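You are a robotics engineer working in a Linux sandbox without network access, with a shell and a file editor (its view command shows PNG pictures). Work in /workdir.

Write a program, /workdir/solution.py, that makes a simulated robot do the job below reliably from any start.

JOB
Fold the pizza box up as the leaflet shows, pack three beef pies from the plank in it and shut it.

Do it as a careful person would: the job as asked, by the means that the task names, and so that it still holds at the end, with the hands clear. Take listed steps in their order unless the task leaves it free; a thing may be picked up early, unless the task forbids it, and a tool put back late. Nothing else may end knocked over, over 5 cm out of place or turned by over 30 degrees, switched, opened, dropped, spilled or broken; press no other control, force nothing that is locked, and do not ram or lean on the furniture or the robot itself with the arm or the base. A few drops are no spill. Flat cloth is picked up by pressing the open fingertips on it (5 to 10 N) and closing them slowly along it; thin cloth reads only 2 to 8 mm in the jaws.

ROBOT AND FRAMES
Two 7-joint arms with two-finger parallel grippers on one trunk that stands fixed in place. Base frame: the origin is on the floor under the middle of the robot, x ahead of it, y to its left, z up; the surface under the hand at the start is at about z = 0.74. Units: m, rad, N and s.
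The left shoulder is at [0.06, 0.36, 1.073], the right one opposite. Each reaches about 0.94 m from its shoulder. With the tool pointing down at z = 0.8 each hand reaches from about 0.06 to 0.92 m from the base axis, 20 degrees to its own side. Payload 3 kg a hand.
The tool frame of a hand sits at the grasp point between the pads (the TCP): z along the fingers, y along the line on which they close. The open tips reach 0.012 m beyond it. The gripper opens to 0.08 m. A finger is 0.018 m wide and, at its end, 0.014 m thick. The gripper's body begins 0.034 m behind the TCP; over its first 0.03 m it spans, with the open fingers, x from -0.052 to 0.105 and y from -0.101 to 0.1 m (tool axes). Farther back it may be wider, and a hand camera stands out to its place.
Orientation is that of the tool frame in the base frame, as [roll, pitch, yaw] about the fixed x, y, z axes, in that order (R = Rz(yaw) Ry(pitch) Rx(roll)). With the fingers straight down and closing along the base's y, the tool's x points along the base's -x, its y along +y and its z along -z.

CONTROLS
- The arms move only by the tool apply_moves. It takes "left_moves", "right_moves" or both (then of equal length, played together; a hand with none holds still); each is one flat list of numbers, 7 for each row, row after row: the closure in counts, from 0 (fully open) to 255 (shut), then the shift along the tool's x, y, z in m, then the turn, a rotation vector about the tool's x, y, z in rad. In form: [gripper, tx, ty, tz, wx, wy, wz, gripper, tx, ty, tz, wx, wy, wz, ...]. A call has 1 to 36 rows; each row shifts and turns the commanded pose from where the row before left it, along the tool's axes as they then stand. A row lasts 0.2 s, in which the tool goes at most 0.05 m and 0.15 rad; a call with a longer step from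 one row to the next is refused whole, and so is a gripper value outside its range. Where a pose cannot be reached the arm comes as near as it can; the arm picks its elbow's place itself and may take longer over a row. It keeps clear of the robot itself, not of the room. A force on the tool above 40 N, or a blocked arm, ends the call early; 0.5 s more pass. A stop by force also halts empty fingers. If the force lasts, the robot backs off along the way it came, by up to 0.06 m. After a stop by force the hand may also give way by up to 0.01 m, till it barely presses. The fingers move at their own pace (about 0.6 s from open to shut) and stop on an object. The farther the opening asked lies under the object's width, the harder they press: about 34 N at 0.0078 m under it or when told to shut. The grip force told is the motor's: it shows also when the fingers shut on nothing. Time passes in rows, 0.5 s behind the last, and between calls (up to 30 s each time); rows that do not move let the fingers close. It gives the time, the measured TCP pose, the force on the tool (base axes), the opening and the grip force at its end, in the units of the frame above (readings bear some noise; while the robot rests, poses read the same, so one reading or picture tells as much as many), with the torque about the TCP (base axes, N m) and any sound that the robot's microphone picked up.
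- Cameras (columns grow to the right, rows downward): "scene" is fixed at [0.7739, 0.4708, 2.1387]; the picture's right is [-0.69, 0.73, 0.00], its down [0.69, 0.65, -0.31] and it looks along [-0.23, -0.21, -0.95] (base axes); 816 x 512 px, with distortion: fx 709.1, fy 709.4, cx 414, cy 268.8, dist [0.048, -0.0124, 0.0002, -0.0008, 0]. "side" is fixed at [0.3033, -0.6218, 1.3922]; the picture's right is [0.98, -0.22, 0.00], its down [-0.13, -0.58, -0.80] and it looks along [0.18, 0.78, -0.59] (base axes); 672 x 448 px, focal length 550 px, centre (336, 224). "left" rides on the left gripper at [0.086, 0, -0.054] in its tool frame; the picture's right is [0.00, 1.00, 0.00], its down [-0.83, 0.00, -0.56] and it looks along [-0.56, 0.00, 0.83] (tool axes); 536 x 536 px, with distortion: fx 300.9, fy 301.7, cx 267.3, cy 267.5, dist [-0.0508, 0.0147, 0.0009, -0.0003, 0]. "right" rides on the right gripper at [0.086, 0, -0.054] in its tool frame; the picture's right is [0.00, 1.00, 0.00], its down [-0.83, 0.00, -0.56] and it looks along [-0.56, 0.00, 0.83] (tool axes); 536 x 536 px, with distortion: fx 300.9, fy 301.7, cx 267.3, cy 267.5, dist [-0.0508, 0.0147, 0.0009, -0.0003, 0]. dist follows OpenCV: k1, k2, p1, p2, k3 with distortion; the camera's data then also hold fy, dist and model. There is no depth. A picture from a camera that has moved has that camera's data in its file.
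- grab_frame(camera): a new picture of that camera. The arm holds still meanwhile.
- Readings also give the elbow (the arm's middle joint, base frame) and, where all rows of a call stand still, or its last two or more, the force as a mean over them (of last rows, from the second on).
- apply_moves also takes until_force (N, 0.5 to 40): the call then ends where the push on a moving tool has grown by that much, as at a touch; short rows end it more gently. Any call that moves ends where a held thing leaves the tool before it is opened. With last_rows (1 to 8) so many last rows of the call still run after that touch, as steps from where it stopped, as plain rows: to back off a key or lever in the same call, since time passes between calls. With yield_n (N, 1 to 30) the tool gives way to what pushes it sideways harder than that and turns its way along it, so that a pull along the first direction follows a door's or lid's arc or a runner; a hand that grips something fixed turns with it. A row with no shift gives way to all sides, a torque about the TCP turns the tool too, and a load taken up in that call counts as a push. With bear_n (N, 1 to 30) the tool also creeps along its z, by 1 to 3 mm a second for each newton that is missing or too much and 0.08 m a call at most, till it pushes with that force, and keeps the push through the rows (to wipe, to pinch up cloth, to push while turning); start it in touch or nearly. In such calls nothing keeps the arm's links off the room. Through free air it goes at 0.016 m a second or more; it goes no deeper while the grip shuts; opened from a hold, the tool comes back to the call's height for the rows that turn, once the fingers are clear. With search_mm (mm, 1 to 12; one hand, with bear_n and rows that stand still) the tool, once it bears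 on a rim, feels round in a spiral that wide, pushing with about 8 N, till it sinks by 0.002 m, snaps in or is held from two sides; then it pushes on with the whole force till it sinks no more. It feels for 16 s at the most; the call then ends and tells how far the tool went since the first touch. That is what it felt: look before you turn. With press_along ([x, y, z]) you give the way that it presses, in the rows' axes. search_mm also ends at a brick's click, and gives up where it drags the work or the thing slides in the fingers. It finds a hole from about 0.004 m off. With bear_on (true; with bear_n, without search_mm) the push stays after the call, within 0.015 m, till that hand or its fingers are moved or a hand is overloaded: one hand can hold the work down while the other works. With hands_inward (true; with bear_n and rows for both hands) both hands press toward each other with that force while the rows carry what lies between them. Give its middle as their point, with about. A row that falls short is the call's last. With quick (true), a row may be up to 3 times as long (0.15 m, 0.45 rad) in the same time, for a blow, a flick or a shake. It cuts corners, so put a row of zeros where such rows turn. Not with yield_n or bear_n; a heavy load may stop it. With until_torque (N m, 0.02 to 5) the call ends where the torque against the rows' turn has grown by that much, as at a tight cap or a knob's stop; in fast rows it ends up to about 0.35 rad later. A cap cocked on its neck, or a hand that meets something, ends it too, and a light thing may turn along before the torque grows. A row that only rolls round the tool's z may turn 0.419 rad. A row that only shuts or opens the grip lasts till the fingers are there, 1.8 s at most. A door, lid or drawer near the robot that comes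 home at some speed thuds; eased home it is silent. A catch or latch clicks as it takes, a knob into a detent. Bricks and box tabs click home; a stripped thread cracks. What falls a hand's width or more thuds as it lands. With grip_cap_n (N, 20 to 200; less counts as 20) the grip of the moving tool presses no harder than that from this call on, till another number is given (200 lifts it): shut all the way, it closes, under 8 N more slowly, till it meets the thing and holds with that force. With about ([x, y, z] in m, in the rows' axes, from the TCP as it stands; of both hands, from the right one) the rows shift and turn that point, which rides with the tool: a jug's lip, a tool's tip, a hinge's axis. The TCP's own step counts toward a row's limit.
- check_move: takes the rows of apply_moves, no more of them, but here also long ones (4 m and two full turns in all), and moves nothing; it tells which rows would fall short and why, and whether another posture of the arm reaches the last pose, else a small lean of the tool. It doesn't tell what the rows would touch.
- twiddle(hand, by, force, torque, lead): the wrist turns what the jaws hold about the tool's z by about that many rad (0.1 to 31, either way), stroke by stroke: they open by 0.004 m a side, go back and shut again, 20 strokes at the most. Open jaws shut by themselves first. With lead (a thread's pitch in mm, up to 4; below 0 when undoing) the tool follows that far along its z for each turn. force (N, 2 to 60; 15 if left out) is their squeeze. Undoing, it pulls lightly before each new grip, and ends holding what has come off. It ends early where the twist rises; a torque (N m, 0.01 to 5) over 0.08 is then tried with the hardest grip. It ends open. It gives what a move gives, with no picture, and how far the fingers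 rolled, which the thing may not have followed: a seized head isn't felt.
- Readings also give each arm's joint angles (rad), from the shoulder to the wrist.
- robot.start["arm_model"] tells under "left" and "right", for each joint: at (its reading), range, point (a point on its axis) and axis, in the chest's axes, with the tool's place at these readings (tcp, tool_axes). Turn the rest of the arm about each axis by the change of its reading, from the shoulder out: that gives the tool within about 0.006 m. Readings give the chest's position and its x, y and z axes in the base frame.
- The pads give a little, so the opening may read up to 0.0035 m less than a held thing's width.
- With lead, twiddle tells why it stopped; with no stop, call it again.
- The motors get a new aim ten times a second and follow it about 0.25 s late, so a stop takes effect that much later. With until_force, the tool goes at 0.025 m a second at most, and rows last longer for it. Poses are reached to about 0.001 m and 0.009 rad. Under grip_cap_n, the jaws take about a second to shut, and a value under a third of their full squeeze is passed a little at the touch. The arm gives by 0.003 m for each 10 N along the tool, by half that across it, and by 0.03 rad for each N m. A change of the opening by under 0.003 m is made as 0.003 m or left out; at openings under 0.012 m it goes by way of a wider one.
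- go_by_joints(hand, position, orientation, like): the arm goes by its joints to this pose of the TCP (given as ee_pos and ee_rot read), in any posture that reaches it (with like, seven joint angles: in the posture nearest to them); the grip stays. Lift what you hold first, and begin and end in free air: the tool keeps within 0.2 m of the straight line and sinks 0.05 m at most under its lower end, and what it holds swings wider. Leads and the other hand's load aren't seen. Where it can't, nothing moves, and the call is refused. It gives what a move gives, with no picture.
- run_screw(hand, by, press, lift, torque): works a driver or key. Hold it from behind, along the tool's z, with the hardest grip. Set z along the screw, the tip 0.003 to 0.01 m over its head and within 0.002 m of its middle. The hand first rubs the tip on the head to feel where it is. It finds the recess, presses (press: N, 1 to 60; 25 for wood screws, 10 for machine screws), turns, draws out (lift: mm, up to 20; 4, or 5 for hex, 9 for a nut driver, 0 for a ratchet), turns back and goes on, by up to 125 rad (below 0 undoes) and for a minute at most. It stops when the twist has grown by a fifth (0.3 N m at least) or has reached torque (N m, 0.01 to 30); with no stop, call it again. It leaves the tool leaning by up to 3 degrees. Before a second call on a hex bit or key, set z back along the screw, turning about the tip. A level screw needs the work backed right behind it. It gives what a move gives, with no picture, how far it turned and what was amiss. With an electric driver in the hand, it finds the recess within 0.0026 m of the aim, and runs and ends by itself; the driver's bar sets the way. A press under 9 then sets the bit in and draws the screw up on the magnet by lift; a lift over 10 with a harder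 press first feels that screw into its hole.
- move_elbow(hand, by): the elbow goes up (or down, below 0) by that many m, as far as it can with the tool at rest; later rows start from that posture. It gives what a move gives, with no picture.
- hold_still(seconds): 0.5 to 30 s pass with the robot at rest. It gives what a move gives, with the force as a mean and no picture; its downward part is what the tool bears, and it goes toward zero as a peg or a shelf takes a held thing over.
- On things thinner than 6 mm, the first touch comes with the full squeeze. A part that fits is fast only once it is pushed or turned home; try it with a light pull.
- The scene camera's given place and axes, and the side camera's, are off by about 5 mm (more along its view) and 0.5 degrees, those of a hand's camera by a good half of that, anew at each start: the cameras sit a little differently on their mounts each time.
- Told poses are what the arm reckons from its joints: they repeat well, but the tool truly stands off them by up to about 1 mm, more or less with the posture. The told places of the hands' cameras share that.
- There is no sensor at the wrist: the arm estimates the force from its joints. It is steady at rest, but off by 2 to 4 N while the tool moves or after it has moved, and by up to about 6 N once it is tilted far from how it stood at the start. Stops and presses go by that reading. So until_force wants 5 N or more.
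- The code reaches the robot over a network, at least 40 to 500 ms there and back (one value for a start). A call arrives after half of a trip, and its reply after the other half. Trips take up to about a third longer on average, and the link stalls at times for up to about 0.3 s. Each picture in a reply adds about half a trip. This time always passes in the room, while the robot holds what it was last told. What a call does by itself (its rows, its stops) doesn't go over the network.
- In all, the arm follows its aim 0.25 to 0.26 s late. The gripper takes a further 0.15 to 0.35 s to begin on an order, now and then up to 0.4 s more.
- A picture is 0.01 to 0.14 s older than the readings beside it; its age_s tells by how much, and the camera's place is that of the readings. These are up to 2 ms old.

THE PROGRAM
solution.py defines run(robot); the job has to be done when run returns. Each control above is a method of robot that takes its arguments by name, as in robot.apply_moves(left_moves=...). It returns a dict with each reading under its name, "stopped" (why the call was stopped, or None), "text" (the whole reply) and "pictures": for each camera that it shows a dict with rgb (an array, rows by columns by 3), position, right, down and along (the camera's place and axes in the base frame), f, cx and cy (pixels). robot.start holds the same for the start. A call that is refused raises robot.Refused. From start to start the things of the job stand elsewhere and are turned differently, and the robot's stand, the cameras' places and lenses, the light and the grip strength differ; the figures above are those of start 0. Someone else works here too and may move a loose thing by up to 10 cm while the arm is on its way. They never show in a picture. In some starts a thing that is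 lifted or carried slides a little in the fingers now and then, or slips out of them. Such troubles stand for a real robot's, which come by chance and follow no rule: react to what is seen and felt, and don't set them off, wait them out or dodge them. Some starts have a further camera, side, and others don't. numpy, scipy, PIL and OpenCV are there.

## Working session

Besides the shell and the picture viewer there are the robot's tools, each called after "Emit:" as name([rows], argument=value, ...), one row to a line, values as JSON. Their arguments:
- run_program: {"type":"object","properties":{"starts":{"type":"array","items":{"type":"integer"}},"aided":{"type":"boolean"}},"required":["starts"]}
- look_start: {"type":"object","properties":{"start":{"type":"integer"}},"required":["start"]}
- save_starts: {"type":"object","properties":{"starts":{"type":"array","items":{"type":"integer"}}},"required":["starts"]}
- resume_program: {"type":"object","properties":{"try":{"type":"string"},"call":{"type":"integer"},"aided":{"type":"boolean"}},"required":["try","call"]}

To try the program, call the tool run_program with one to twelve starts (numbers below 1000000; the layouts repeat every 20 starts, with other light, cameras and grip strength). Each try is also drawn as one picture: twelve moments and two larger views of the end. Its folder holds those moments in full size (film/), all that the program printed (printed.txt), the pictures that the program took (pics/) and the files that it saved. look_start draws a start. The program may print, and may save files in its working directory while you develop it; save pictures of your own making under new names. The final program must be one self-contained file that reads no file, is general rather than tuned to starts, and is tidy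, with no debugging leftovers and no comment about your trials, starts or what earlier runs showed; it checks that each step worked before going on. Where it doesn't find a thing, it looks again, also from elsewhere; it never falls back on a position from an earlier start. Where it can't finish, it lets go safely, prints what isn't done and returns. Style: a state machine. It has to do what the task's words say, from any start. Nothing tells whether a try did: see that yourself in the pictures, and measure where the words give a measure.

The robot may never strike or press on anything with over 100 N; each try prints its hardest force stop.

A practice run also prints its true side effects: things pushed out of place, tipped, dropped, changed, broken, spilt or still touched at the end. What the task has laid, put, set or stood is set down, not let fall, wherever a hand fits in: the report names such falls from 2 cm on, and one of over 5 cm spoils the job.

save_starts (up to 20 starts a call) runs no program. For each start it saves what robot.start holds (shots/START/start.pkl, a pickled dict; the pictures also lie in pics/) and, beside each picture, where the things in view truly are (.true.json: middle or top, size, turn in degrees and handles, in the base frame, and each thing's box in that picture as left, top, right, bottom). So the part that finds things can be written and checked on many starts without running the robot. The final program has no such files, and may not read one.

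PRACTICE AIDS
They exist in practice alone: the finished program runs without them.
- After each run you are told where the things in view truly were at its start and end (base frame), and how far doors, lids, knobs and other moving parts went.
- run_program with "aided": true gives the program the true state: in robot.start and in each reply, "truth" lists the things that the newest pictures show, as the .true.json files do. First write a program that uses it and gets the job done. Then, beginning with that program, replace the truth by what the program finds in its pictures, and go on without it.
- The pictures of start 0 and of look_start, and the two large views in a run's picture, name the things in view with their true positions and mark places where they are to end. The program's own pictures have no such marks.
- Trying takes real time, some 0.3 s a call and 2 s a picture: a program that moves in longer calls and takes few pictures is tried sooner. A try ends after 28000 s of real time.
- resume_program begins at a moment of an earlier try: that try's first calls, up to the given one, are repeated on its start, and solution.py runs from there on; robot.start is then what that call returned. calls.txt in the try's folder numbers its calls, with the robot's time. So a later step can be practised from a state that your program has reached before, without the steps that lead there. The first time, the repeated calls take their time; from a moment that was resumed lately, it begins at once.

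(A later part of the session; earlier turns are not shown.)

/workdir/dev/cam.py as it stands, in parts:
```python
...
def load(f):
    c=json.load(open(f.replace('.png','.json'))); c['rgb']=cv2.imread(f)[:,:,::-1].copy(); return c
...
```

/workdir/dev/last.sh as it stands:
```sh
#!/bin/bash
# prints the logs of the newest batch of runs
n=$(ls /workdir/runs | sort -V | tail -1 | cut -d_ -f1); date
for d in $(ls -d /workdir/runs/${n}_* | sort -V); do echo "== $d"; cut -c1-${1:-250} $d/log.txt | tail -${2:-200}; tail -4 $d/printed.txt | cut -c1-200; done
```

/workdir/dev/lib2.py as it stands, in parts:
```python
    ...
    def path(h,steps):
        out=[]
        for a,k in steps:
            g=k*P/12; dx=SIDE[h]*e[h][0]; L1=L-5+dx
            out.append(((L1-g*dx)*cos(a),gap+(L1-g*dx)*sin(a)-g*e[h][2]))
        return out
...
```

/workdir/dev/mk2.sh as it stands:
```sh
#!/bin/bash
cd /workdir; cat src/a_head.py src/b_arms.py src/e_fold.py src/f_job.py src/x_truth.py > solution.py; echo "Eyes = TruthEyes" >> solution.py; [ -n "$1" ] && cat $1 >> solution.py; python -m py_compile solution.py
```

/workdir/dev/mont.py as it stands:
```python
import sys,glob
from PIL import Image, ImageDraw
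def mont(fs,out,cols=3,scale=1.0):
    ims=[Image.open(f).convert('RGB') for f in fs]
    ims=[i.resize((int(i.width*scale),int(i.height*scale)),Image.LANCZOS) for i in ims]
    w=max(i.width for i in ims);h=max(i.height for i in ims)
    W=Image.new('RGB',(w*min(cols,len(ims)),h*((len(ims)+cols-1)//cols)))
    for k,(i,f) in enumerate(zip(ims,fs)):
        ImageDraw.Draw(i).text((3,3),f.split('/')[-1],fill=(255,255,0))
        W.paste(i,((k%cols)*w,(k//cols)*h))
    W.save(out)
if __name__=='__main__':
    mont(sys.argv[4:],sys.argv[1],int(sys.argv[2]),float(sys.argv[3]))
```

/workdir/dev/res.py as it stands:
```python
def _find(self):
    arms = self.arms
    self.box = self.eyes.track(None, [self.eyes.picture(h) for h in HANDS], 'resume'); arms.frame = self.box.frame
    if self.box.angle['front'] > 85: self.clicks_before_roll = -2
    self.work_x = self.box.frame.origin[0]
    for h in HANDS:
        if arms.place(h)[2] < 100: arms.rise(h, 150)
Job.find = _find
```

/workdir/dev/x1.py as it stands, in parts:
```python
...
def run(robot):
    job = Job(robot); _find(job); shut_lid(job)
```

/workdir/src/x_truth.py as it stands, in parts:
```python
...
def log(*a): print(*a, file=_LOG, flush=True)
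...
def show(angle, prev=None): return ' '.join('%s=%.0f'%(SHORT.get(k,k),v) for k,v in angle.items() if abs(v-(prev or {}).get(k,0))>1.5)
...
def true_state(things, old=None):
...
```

```bash
cd /workdir; dev/last.sh
```

```text
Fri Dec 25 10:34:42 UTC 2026
== /workdir/runs/071_start15
resume        t=0 box 416 -15 0.5 fS=89 nS=89 fFe=90 nFe=90 front=90 top=80 inner=99 lid=6 fW=47 nW=44 flap=102
{'left': array([14.9, 11.2, -8.7]), 'right': array([-14.9,  11.2,  -8.7])}
held             back 40 lid 3 W 75 88 Be 90 90 tray [-6. -6.  5.] tilt 2 yaw -177 l[-13.2  -2.1   0.8] r[ 8.3 -0.   4.5]
45 10 +0         back 14 lid -10 W 75 88 Be 90 90 tray [-3. 55. 65.] tilt 40 yaw -178 l[-12.6  -2.    1.7] r[ 7.8 -1.7  2.5]
54 11 +3         back 9 lid -10 W 76 87 Be 90 90 tray [-3. 81. 71.] tilt 46 yaw -178 l[-12.5  -2.4   1.9] r[ 7.5 -2.9  2.6]
62 13 +9         back 6 lid -10 W 75 87 Be 90 90 tray [ -1. 113.  76.] tilt 50 yaw -179 l[-11.3  -1.2   2.2] r[ 8.3 -2.8  3.4]
69 16 +15        back 4 lid -10 W 74 87 Be 90 90 tray [ -0. 149.  77.] tilt 51 yaw -179 l[-10.7  -0.6   2.7] r[ 8.7 -2.8  3. ]
75 20 +21        back 4 lid -8 W 74 86 Be 90 90 tray [  1. 187.  76.] tilt 50 yaw -179 l[-9.7  0.5  3.3] r[ 9.5 -4.2  2.8]
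79 23 +25        back 6 lid -8 W 74 86 Be 90 90 tray [  3. 216.  73.] tilt 48 yaw -180 l[-8.9  1.3  2.7] r[10.4 -4.1  2.7]
83 26 +29        back 8 lid -7 W 74 86 Be 90 90 tray [  4. 244.  70.] tilt 45 yaw 180 l[-9.1  2.4  2.8] r[10.1 -4.3  3.1]
86 30 +34        back 12 lid -7 W 74 86 Be 90 90 tray [  5. 270.  65.] tilt 41 yaw -180 l[-8.4  1.7  3.4] r[10.3 -5.   3.6]
89 34 +38        back 27 lid -9 W 71 86 Be 90 90 tray [  4. 287.  55.] tilt 34 yaw -180 l[-8.5  1.6  3.5] r[11.1 -5.5  3.6]
90 40 +42        back 51 lid 5 W 47 50 Be 90 90 tray [ -1. 282.  36.] tilt 21 yaw -177 l[-1.1  0.8  1. ] r[-0.1 -0.8  0.9]
90 50 +47        back 66 lid 7 W 47 50 Be 90 90 tray [ -1. 281.  23.] tilt 13 yaw -177 l[-1.1  0.5  0.9] r[0.  0.  0.9]
90 60 +50        back 80 lid 8 W 47 50 Be 90 90 tray [ -0. 281.  10.] tilt 5 yaw -177 l[-1.8 -0.1  1.3] r[-0.2  0.5  1.3]
90 77 +55        back 90 lid 12 W 47 50 Be 90 90 tray [  1. 281.   2.] tilt 0 yaw -177 l[-0.7 -0.3  0.4] r[0.2 0.1 1. ]
released         back 84 lid 7 W 47 50 Be 90 90 tray [ -3. 280.   1.] tilt 0 yaw -180 l[-0.9  0.4  1.2] r[ 0.6 -0.2  1. ]
```

```bash
cd /workdir; sed -i "s/job = Job(robot); _find(job); shut_lid(job)/job = Job(robot); _find(job); job.box.angle['back'] = job.box.angle['back'] or 36; shut_lid(job)/" dev/x1.py; cat dev/res.py dev/x1.py > /tmp/x.py; dev/mk2.sh /tmp/x.py
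```

```text
(no output)
```

Emit:
resume_program(try="070_start15", call=243, aided=true)

```text
start 15: the program ran to its end; ended at 452 s after 34 calls; force stops 0; side effects: none; picture: runs/072_start15/film.png
truly, at the start (base frame, m): pizza box middle [0.387, 0.09, 0.741], turned -175.0 degrees; beef pie middle [0.513, 0.53, 0.766], turned -144.0 degrees; pizza box inside top [0.388, 0.088, 0.743], turned -175.0 degrees; beef pie middle [0.378, 0.388, 0.766], turned 136.0 degrees; beef pie middle [0.436, 0.467, 0.766], turned 176.0 degrees; plank middle [0.441, 0.463, 0.746], turned -44.0 degrees; pizza box left side middle [0.503, 0.101, 0.741], turned to 0.0 degrees (shut 90.0, open 0.0); pizza box left back ear middle [0.513, -0.019, 0.741], turned to 0.0 degrees (shut 90.0, open 0.0); pizza box left front ear middle [0.491, 0.222, 0.741], turned to -0.0 degrees (shut 90.0, open 0.0); pizza box back wall middle [0.398, -0.03, 0.741], turned to -0.0 degrees (shut 90.0, open 0.0); pizza box front wall middle [0.376, 0.21, 0.741], turned to -0.0 degrees (shut 90.0, open 0.0); pizza box wall top middle [0.374, 0.238, 0.741], turned to -0.0 degrees (shut 90.0, open 0.0); pizza box inner wall middle [0.371, 0.264, 0.741], turned to 0.0 degrees (shut 90.0, open 0.0); box leaflet middle [0.692, -0.086, 0.873], turned -95.0 degrees; pizza box right side middle [0.272, 0.079, 0.741], turned to 0.0 degrees (shut 90.0, open 0.0); pizza box left lid wing middle [0.515, -0.139, 0.741], turned to 0.0 degrees (shut 90.0, open 0.0)
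truly, at the end (base frame, m): pizza box middle [0.414, 0.036, 0.741], turned -180.0 degrees; beef pie middle [0.451, 0.065, 0.757], turned 106.0 degrees; pizza box inside top [0.414, 0.034, 0.743], turned -180.0 degrees; beef pie middle [0.379, 0.064, 0.757], turned 146.0 degrees; beef pie middle [0.415, -0.002, 0.757], turned 126.0 degrees; pizza box right lid wing middle [0.326, 0.037, 0.795], turned to 87.2 degrees (shut 90.0, open 0.0); pizza box left lid wing middle [0.502, 0.037, 0.795], turned to 87.0 degrees (shut 90.0, open 0.0); pizza box right side middle [0.322, 0.036, 0.766], turned to 88.9 degrees (shut 90.0, open 0.0); pizza box left side middle [0.506, 0.036, 0.766], turned to 88.6 degrees (shut 90.0, open 0.0); pizza box lid flap middle [0.414, 0.118, 0.816], turned to 101.8 degrees (shut 90.0, open 0.0); pizza box wall top middle [0.414, 0.13, 0.79], turned to 79.9 degrees (shut 90.0, open 0.0); pizza box lid middle [0.414, 0.029, 0.812], turned to 75.0 degrees (shut 90.0, open 0.0); pizza box inner wall middle [0.414, 0.126, 0.767], turned to 99.1 degrees (shut 90.0, open 0.0); pizza box front wall middle [0.414, 0.133, 0.766], turned to 89.5 degrees (shut 90.0, open 0.0); pizza box right back ear middle [0.349, -0.057, 0.766], turned to 90.4 degrees (shut 90.0, open 0.0); pizza box left back ear middle [0.479, -0.057, 0.766], turned to 90.2 degrees (shut 90.0, open 0.0)
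truly, parts that move: pizza box left side turns from 90 (shut) to 0 (open) degrees: 0 at the start, 0 to 88.6 on the way, 88.6 at the end; pizza box left back ear turns from 90 (shut) to 0 (open) degrees: 0 at the start, 0 to 90.2 on the way, 90.2 at the end; pizza box left front ear turns from 90 (shut) to 0 (open) degrees: -0 at the start, -0 to 89.9 on the way, 89.9 at the end; pizza box back wall turns from 90 (shut) to 0 (open) degrees: -0 at the start, -0 to 90.5 on the way, 90.5 at the end; pizza box front wall turns from 90 (shut) to 0 (open) degrees: -0 at the start, -0 to 89.5 on the way, 89.5 at the end; pizza box wall top turns from 90 (shut) to 0 (open) degrees: -0 at the start, -0 to 79.9 on the way, 79.9 at the end; pizza box inner wall turns from 90 (shut) to 0 (open) degrees: 0 at the start, 0 to 99.1 on the way, 99.1 at the end; pizza box right side turns from 90 (shut) to 0 (open) degrees: 0 at the start, 0 to 88.9 on the way, 88.9 at the end
```

```bash
cd /workdir; dev/last.sh
```

```text
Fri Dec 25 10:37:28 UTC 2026
== /workdir/runs/072_start15
resume        t=0 box 416 -17 0.6 fS=89 nS=89 fFe=90 nBe=90 front=90 top=80 inner=99 back=37 lid=6 fW=47 nW=44 flap=102
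{'left': array([14.9, 11.2, -8.7]), 'right': array([-14.9,  11.2,  -8.7])}
held             back 37 lid 6 W 98 90 Be 90 90 tray [ 0. -0.  2.] tilt 0 yaw -179 l[-2.7 -0.4  1.2] r[1.1 0.3 0.6]
46 9 +0          back 47 lid 6 W 99 91 Be 90 90 tray [-1.  2.  1.] tilt 0 yaw -179 l[-2.5 -0.6  0.4] r[ 0.9  0.3 -0. ]
54 11 +3         back 55 lid 9 W 99 91 Be 90 90 tray [0. 5. 1.] tilt 0 yaw -179 l[-2.8 -0.2  0.6] r[0.8 0.3 0.4]
62 13 +9         back 62 lid 13 W 98 92 Be 90 90 tray [0. 6. 1.] tilt 0 yaw -179 l[-2.4 -0.6  1.2] r[ 1.5 -0.1  1.1]
69 16 +15        back 72 lid 15 W 98 93 Be 90 90 tray [0. 6. 1.] tilt 0 yaw -179 l[-2.2 -0.1  0.8] r[1.2 0.2 1.1]
75 20 +21        back 82 lid 14 W 99 94 Be 90 90 tray [ 0. 11.  1.] tilt 0 yaw -179 l[-2.2 -0.2  0.6] r[0.4 0.5 0.8]
79 23 +25        back 88 lid 15 W 98 93 Be 90 90 tray [ 0. 15.  2.] tilt 0 yaw -180 l[-1.6  0.   0.7] r[ 0.9 -0.5  0.6]
83 26 +29        back 90 lid 18 W 98 94 Be 90 90 tray [ 0. 22.  2.] tilt 0 yaw -180 l[-1.3 -0.3  0.7] r[1.  0.2 1. ]
86 30 +34        back 90 lid 25 W 98 94 Be 90 90 tray [ 1. 30.  1.] tilt 0 yaw -180 l[-1.7  0.5  0.7] r[ 0.7 -0.1  0.9]
89 34 +38        back 90 lid 32 W 99 94 Be 90 90 tray [ 1. 36.  1.] tilt 0 yaw -180 l[-1.7  0.4  0.7] r[ 0.9 -0.5  1. ]
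90 40 +42        back 90 lid 39 W 99 94 Be 90 90 tray [ 1. 41.  1.] tilt 0 yaw -180 l[-1.5  0.   1.2] r[ 0.8 -0.3  1.2]
90 50 +47        back 90 lid 48 W 100 94 Be 90 90 tray [ 1. 46.  1.] tilt 0 yaw -180 l[-1.3  0.4  1. ] r[ 0.5 -0.1  1.1]
90 60 +50        back 90 lid 58 W 98 94 Be 90 90 tray [-0. 48.  1.] tilt 0 yaw -180 l[-1.7  0.4  0.9] r[1.  0.2 0.3]
90 77 +55        back 90 lid 75 W 97 96 Be 90 90 tray [-0. 53.  1.] tilt 0 yaw 180 l[-1.2  0.5  1.7] r[ 0.6 -0.1  0.6]
released         back 90 lid 75 W 87 87 Be 90 90 tray [-1. 53.  1.] tilt 0 yaw -180 l[-0.2  0.8  0.9] r[-0.4  0.4  0.4]
```

```bash
cd /workdir; awk '$2>=352 && $2<=390' runs/070_start4/calls.txt | tr '\n' ';'; cat > dev/x2.py <<'E'
def run(robot):
    from PIL import Image
    for c in ('scene','side'):
        if c in robot.start['pictures'] or True:
            try: r = robot.grab_frame(camera=c)
            except Exception as e: log(c, e); continue
            log(show(true_state(r['truth']).angle))
E
dev/mk2.sh dev/x2.py; python - <<'E'
import pickle
s=pickle.load(open('/workdir/shots/4/start.pkl','rb'))
print(s['pictures'].keys())
for j in s['arm_model']['left']['joints'] if isinstance(s['arm_model']['left'],dict) and 'joints' in s['arm_model']['left'] else [s['arm_model']['left']]: print(j)
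E
```

```text
188 354.9 s apply_moves;189 355.1 s grab_frame;190 355.5 s grab_frame;191 355.8 s grab_frame;192 356.1 s grab_frame;193 359.2 s apply_moves;194 362.1 s apply_moves;195 364.0 s apply_moves;196 365.6 s apply_moves;197 367.1 s apply_moves;198 371.8 s apply_moves;199 378.5 s hold_still;200 381.4 s apply_moves;201 384.3 s apply_moves;202 386.2 s apply_moves;203 390.0 s apply_moves;dict_keys(['scene', 'right', 'left', 'side'])
{'at': [-0.17279, -0.63076, -0.02164, 2.70037, -0.01344, 1.07198, -0.18117], 'range': [[-2.86234, 2.86234], [-1.72788, 1.72788], [-2.86234, 2.86234], [0.10472, 3.03687], [-2.86234, 2.86234], [-0.57596, 3.12414], [-3.64774, 2.07694]], 'point': [[0.06, 0.36, 0.0], [0.06, 0.36, 0.0], [-0.1236, 0.328, 0.2552], [-0.0583, 0.3412, 0.3038], [0.3118, 0.411, 0.1926], [0.3118, 0.411, 0.1926], [0.3984, 0.427, 0.0856]], 'axis': [[0.0, 0.0, -1.0], [-0.1719, 0.9851, 0.0], [0.581, 0.1014, -0.8075], [-0.1891, 0.9819, -0.0127], [-0.8635, -0.1601, 0.4783], [-0.1827, 0.9832, -0.0009], [-0.0003, 0.0008, 1.0]], 'slides': [False, False, False, False, False, False, False], 'tcp': [0.3984, 0.4269, -0.0144], 'tool_axes': [[-1.0, -0.0027, -0.0003], [-0.0027, 1.0, -0.0008], [0.0003, -0.0008, -1.0]]}
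```

Emit:
resume_program(try="070_start4", call=199, aided=true)

```text
start 4: the program ran to its end; ended at 379 s after 2 calls; force stops 1, the hardest at 40 N; side effects: pz box lid is still touched; pz box flap is still touched; pz box right dust is still touched; pz box right side is still touched; pz box left side is still touched; picture: runs/073_start4/film.png
truly, at the start (base frame, m): pizza box middle [0.448, 0.072, 0.741], turned 180.0 degrees; beef pie middle [0.466, 0.363, 0.766], turned -23.0 degrees; pizza box inside top [0.448, 0.07, 0.743], turned 180.0 degrees; beef pie middle [0.656, 0.318, 0.766], turned -103.0 degrees; beef pie middle [0.558, 0.329, 0.766], turned -63.0 degrees; box leaflet middle [0.73, -0.061, 0.873], turned -86.0 degrees; pizza box left back ear middle [0.562, -0.049, 0.741], turned to 0.0 degrees (shut 90.0, open 0.0); pizza box left side middle [0.563, 0.071, 0.741], turned to 0.0 degrees (shut 90.0, open 0.0); pizza box back wall middle [0.447, -0.049, 0.741], turned to -0.0 degrees (shut 90.0, open 0.0); pizza box left lid wing middle [0.552, -0.168, 0.741], turned to 0.0 degrees (shut 90.0, open 0.0); pizza box left front ear middle [0.564, 0.193, 0.741], turned to -0.0 degrees (shut 90.0, open 0.0); pizza box lid middle [0.446, -0.164, 0.741], turned to 0.0 degrees (shut 90.0, open 0.0); pizza box front wall middle [0.449, 0.193, 0.741], turned to -0.0 degrees (shut 90.0, open 0.0); plank middle [0.56, 0.335, 0.746], turned 77.0 degrees; pizza box wall top middle [0.449, 0.22, 0.741], turned to -0.0 degrees (shut 90.0, open 0.0); pizza box inner wall middle [0.449, 0.247, 0.741], turned to 0.0 degrees (shut 90.0, open 0.0)
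truly, at the end (base frame, m): pizza box middle [0.446, -0.015, 0.741], turned -178.0 degrees; beef pie middle [0.466, 0.363, 0.766], turned -23.0 degrees; beef pie middle [0.656, 0.318, 0.766], turned -103.0 degrees; beef pie middle [0.558, 0.329, 0.766], turned -63.0 degrees; pizza box lid flap middle [0.447, -0.064, 0.946], turned to 147.9 degrees (shut 90.0, open 0.0); pizza box inner wall middle [0.443, 0.074, 0.767], turned to 99.2 degrees (shut 90.0, open 0.0); pizza box front wall middle [0.443, 0.081, 0.766], turned to 89.5 degrees (shut 90.0, open 0.0); pizza box wall top middle [0.443, 0.078, 0.79], turned to 79.8 degrees (shut 90.0, open 0.0); pizza box lid middle [0.448, -0.094, 0.877], turned to 23.7 degrees (shut 90.0, open 0.0); pizza box left front ear middle [0.506, 0.08, 0.766], turned to 89.9 degrees (shut 90.0, open 0.0); pizza box right front ear middle [0.381, 0.076, 0.766], turned to 89.6 degrees (shut 90.0, open 0.0); pizza box left side middle [0.538, -0.013, 0.766], turned to 88.6 degrees (shut 90.0, open 0.0); pizza box right side middle [0.354, -0.018, 0.766], turned to 88.8 degrees (shut 90.0, open 0.0); pizza box right lid wing middle [0.344, -0.088, 0.878], turned to 26.2 degrees (shut 90.0, open 0.0); pizza box left lid wing middle [0.549, -0.078, 0.877], turned to 41.5 degrees (shut 90.0, open 0.0); pizza box back wall middle [0.449, -0.115, 0.765], turned to 81.9 degrees (shut 90.0, open 0.0)
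truly, parts that move: pizza box left back ear turns from 90 (shut) to 0 (open) degrees: 0 at the start, -8.5 to 157.3 on the way, 90.8 at the end; pizza box left side turns from 90 (shut) to 0 (open) degrees: 0 at the start, 0 to 140 on the way, 88.6 at the end; pizza box back wall turns from 90 (shut) to 0 (open) degrees: -0 at the start, -0.6 to 81.9 on the way, 81.9 at the end; pizza box left lid wing turns from 90 (shut) to 0 (open) degrees: 0 at the start, 0 to 84.7 on the way, 41.5 at the end; pizza box left front ear turns from 90 (shut) to 0 (open) degrees: -0 at the start, -8.2 to 156.8 on the way, 89.9 at the end; pizza box lid turns from 90 (shut) to 0 (open) degrees: 0 at the start, -1.9 to 23.7 on the way, 23.7 at the end; pizza box front wall turns from 90 (shut) to 0 (open) degrees: -0 at the start, -0.1 to 90.7 on the way, 89.5 at the end; pizza box wall top turns from 90 (shut) to 0 (open) degrees: -0 at the start, -0.2 to 89.9 on the way, 79.8 at the end
```

```bash
cd /workdir; dev/last.sh; d=$(ls -d runs/073*); ls $d/pics | tail -4
```

```text
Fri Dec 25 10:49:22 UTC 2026
== /workdir/runs/073_start4
fS=89 nS=89 fFe=90 nFe=90 front=90 top=80 inner=99 lid=24 fW=42 nW=26 flap=148
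fS=89 nS=89 fFe=90 nFe=90 front=90 top=80 inner=99 back=82 lid=24 fW=42 nW=26 flap=148
238_scene.json
238_scene.png
239_side.json
239_side.png
```

```bash
cd /workdir; python dev/mont.py /tmp/m.png 2 1 runs/073_start4/pics/238_scene.png runs/073_start4/pics/239_side.png
```

```text
(no output)
```

View /tmp/m.png

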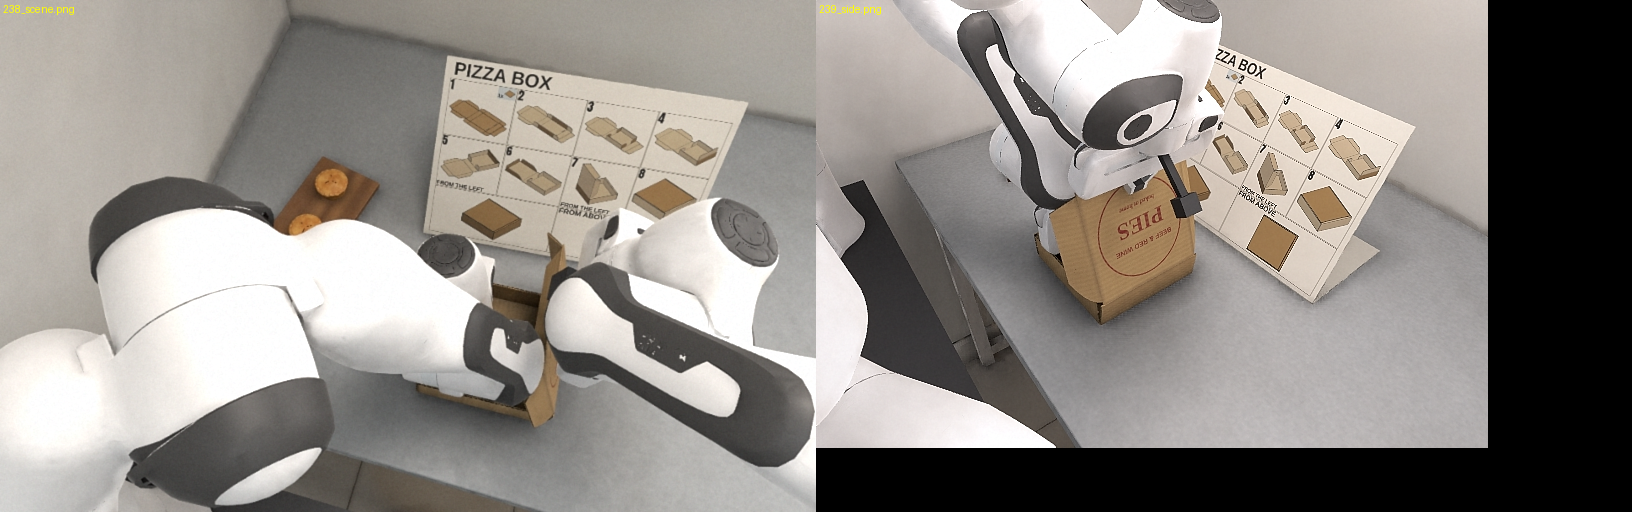

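```bash
cd /workdir; cat dev/cam.py; grep -n "STOP" runs/070_start4/trace.txt runs/065_start4/trace.txt | cut -c1-220; grep -B2 -A3 "STOP 433" runs/070_start4/trace.txt | cut -c1-220; awk '$2>=428 && $2<=436' runs/070_start4/calls.txt; cat runs/070_start4/log.txt | cut -c1-200 | head -40
```

```text
import numpy as np, cv2, json
def load(f):
    c=json.load(open(f.replace('.png','.json'))); c['rgb']=cv2.imread(f)[:,:,::-1].copy(); return c
def proj(c,P):
    P=np.asarray(P,float); d=P-np.array(c['position'])
    z=d@np.array(c['along']); x=d@np.array(c['right'])/z; y=d@np.array(c['down'])/z
    k1,k2,p1,p2,k3=c.get('dist',[0]*5); r2=x*x+y*y; k=1+k1*r2+k2*r2**2+k3*r2**3
    xd=x*k+2*p1*x*y+p2*(r2+2*x*x); yd=y*k+p1*(r2+2*y*y)+2*p2*x*y
    return np.stack([c['f']*xd+c['cx'],c.get('fy',c['f'])*yd+c['cy']],-1)
def ortho(c,org,th,ur,vr,res,z):
    u=np.arange(ur[1],ur[0],-res); v=np.arange(vr[1],vr[0],-res)
    U,Vv=np.meshgrid(u,v,indexing='ij')
    P=np.stack([org[0]+U*np.cos(th)-Vv*np.sin(th),org[1]+U*np.sin(th)+Vv*np.cos(th),U*0+z],-1)
    m=proj(c,P).astype(np.float32)
    return cv2.remap(c['rgb'],m[...,0],m[...,1],cv2.INTER_CUBIC),m
runs/070_start4/trace.txt:54:STOP 169 feel_table/lift_edge l[-0 210 13] e[0 0 0] F[3 -1 1] w20 elb 36 -57 
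runs/070_start4/trace.txt:151:STOP 433 pack l[-4 217 221] e[0 0 0] F[0 -1 -1] w76 elb 90 36 
runs/070_start4/trace.txt:152:STOP 435 rise/<lambda> l[-6 215 226] e[0 0 0] F[0 -0 -1] w76 elb 78 36 
runs/070_start4/trace.txt:170:STOP 483 view_from_above/look l[-92 248 222] e[0 0 0] F[0 -1 0] w80 r[91 -10 225] e[0 0 0] F[1 -1 1] w80 elb 33 -19 
428 rise/pack l[-36 25 120] e[-0.4 1.1 0.1] F[2 -1 -1] w64 elb -49 36 
430 view_from_above/look l[-30 80 300] e[0.3 0.3 0.3] F[0 -2 -2] w80 r[-30 -250 300] e[0 -0.5 0.5] F[-0 0 0] w80 elb 62 36 
STOP 433 pack l[-4 217 221] e[0 0 0] F[0 -1 -1] w76 elb 90 36 
STOP 435 rise/<lambda> l[-6 215 226] e[0 0 0] F[0 -0 -1] w76 elb 78 36 
437 rise/<lambda> r[-30 -250 315] e[-0.4 0.3 0.5] F[1 -1 -1] w80 elb 79 37 
438 view_from_above/look l[-31 80 300] e[-0.6 0.4 -0.4] F[0 0 -0] w80 r[-29 -250 300] e[0.6 -0.2 0.1] F[1 1 0] w80 elb 51 36 
229 428.4 s apply_moves
230 430.3 s apply_moves
231 430.5 s grab_frame
232 430.8 s grab_frame
233 431.2 s grab_frame
234 431.5 s grab_frame
235 433.4 s apply_moves
236 435.4 s apply_moves
first         t=2 box 448 72 -0.4 
calib         t=17 box 448 72 -0.4 
find          t=20 box 448 72 -0.4 
feel          t=23 box 448 72 -0.4 
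place         t=42 box 435 -19 -0.0 
sides         t=75 box 438 -19 0.1 fS=82 nS=77 fFe=-1
back_ears     t=116 box 439 -19 0.0 fS=76 nS=72 fBe=91 nBe=91
front_ears    t=157 box 439 -18 0.1 fFe=91 nFe=91
STOP 169 feel_table/lift_edge l[-0 210 13] e[0 0 0] F[3 -1 1] w20 elb 36 -57 
    stopped in row 4 (left hand): the force on the tool passed its limit at 40 N (the readings are from after the 
  TROUBLE stopped in row 4 (left hand): the force on the tool passed its limit at 40 N (th
front         t=178 box 440 -18 -0.0 
front         t=211 box 441 -17 0.3 front=38 top=1 inner=35
  NOTE t=248 heard: click, click
roll          t=256 box 440 -17 0.2 fS=89 nS=89 front=90 top=80 inner=99
wings         t=282 box 441 -16 -0.2 fW=42 nW=43
flap          t=322 box 444 -16 -0.6 flap=102
lid_off_table t=355 box 444 -16 -0.7 back=12 lid=-2 flap=100
  NOTE t=372 the left forearm leant on something, up to 21 N
  NOTE t=381 the left forearm leant on something, up to 15 N
lid_up        t=390 box 445 -16 1.0 back=32 lid=8 nW=33 flap=102
pie           t=394 box 445 -16 1.0 
pack          t=411 box 445 -16 0.9 
pie           t=415 box 445 -16 0.9 
pack          t=430 box 445 -16 0.9 
STOP 433 pack l[-4 217 221] e[0 0 0] F[0 -1 -1] w76 elb 90 36 
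    stopped in row 6 (left hand): the arm was blocked; the commanded pose is now the measured one the left forearm leant on something, up to 15 N
  TROUBLE stopped in row 6 (left hand): the arm was blocked; the commanded pose is now the
STOP 435 rise/<lambda> l[-6 215 226] e[0 0 0] F[0 -0 -1] w76 elb 78 36 
    stopped in row 3 (left hand): the arm was blocked (forearm on something outside); the commanded pose is now th the left forearm leant on something, up to 54 N
pack          t=438 box 445 -16 0.9 
pie           t=442 box 445 -16 0.9 
pack          t=460 box 445 -16 0.9 
STOP 483 view_from_above/look l[-92 248 222] e[0 0 0] F[0 -1 0] w80 r[91 -10 225] e[0 0 0] F[1 -1 1] w80 elb 33 -19 
    stopped in row 3 (left hand): the arm was blocked; the commanded pose is now the measured one the left forearm leant on something, up to 61 Ngrep: runs/065_start4/trace.txt: No such file or directory
```

View /workdir/runs/073_start4/film.png

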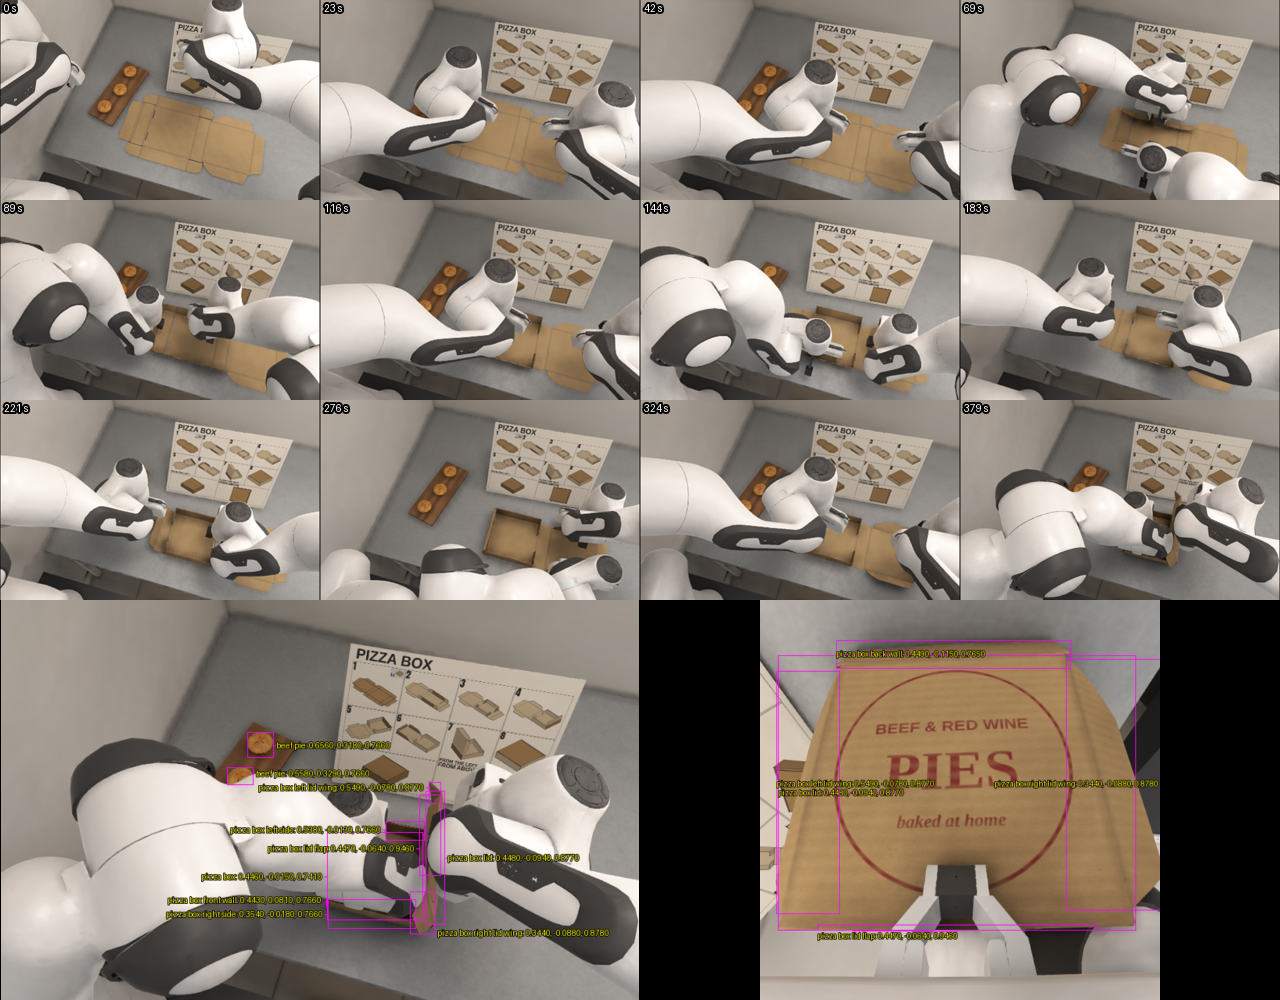

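```bash
cd /workdir; cat dev/maps.py | head -40; python - <<'E'
import sys; sys.path.insert(0,'dev')
from cam import *
c=load('runs/073_start4/pics/238_scene.png')
def back(c,px,z):
    K=np.array([[c['f'],0,c['cx']],[0,c.get('fy',c['f']),c['cy']],[0,0,1]]); x,y=cv2.undistortPoints(np.array([[px]],float),K,np.array(c.get('dist',[0]*5),float))[0,0]
    d=x*np.array(c['right'])+y*np.array(c['down'])+np.array(c['along']); p=np.array(c['position']); return p+d*(z-p[2])/d[2]
for px in [(290,18),(215,175),(815,130)]: print(back(c,px,0.74).round(3))
E
```

```text
import sys; sys.path.insert(0,'dev')
import json,glob,numpy as np,cv2
from cam import *
from PIL import Image
def truth(s):
    T={}; pies=[]
    for f in glob.glob(f'shots/{s}/pics/*.true.json'):
        for t in json.load(open(f))['things']:
            if t['name']=='beef pie':
                if all(np.linalg.norm(np.array(t['centre'])-p)>.01 for p in pies): pies.append(np.array(t['centre']))
            else: T[t['name']]=t
    return T,pies
if __name__=='__main__':
    ims=[]
    for s in range(20):
        T,pies=truth(s); c=load(glob.glob(f'shots/{s}/pics/*scene.png')[0])
        im,m=ortho(c,(0,0),0,(0.1,1.2),(-0.8,0.8),0.004,0.74); im=np.ascontiguousarray(im)
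        P=lambda x,y:(int((0.8-y)/0.004),int((1.2-x)/0.004))
        for x in(.2,.4,.6,.8,1.0): cv2.line(im,P(x,.8),P(x,.77),(255,255,0),1)
        for y in(-.6,-.3,0,.3,.6): cv2.line(im,P(.1,y),P(.13,y),(255,255,0),1)
        b=T['pizza box']; th=np.radians(b['yaw']+180); R=np.array([[np.cos(th),-np.sin(th)],[np.sin(th),np.cos(th)]])
        O=np.array([(139,152),(92,152),(92,199),(-92,199),(-92,152),(-139,152),(-139,-148),(-125,-195),(-125,-305),(-75,-365),(75,-365),(125,-305),(125,-195),(139,-148)])/1000@R.T+b['centre'][:2]
        cv2.polylines(im,[np.array([P(*p) for p in O])],True,(0,255,0),1)
        for p in pies: cv2.circle(im,P(*p[:2]),7,(255,0,0),1)
        cv2.putText(im,str(s),(4,16),0,.6,(255,255,0),2); ims.append(im)
        L=T.get('box leaflet',{}); pl=T.get('plank',{})
        print(s,b['centre'][:2],round((b['yaw']+360)%360-180),'plank',pl.get('centre',[0,0])[:2],pl.get('yaw'),'leaf',L.get('centre'),L.get('yaw'),L.get('size'),[n for n in T if not n.startswith(('pizza','plank','box leaf'))])
    Image.fromarray(np.vstack([np.hstack(ims[i:i+4]) for i in range(0,20,4)])).save('pics/maps.png')
[1.049 0.545 0.74 ]
[0.645 0.543 0.74 ]
[ 1.033 -0.504  0.74 ]
```

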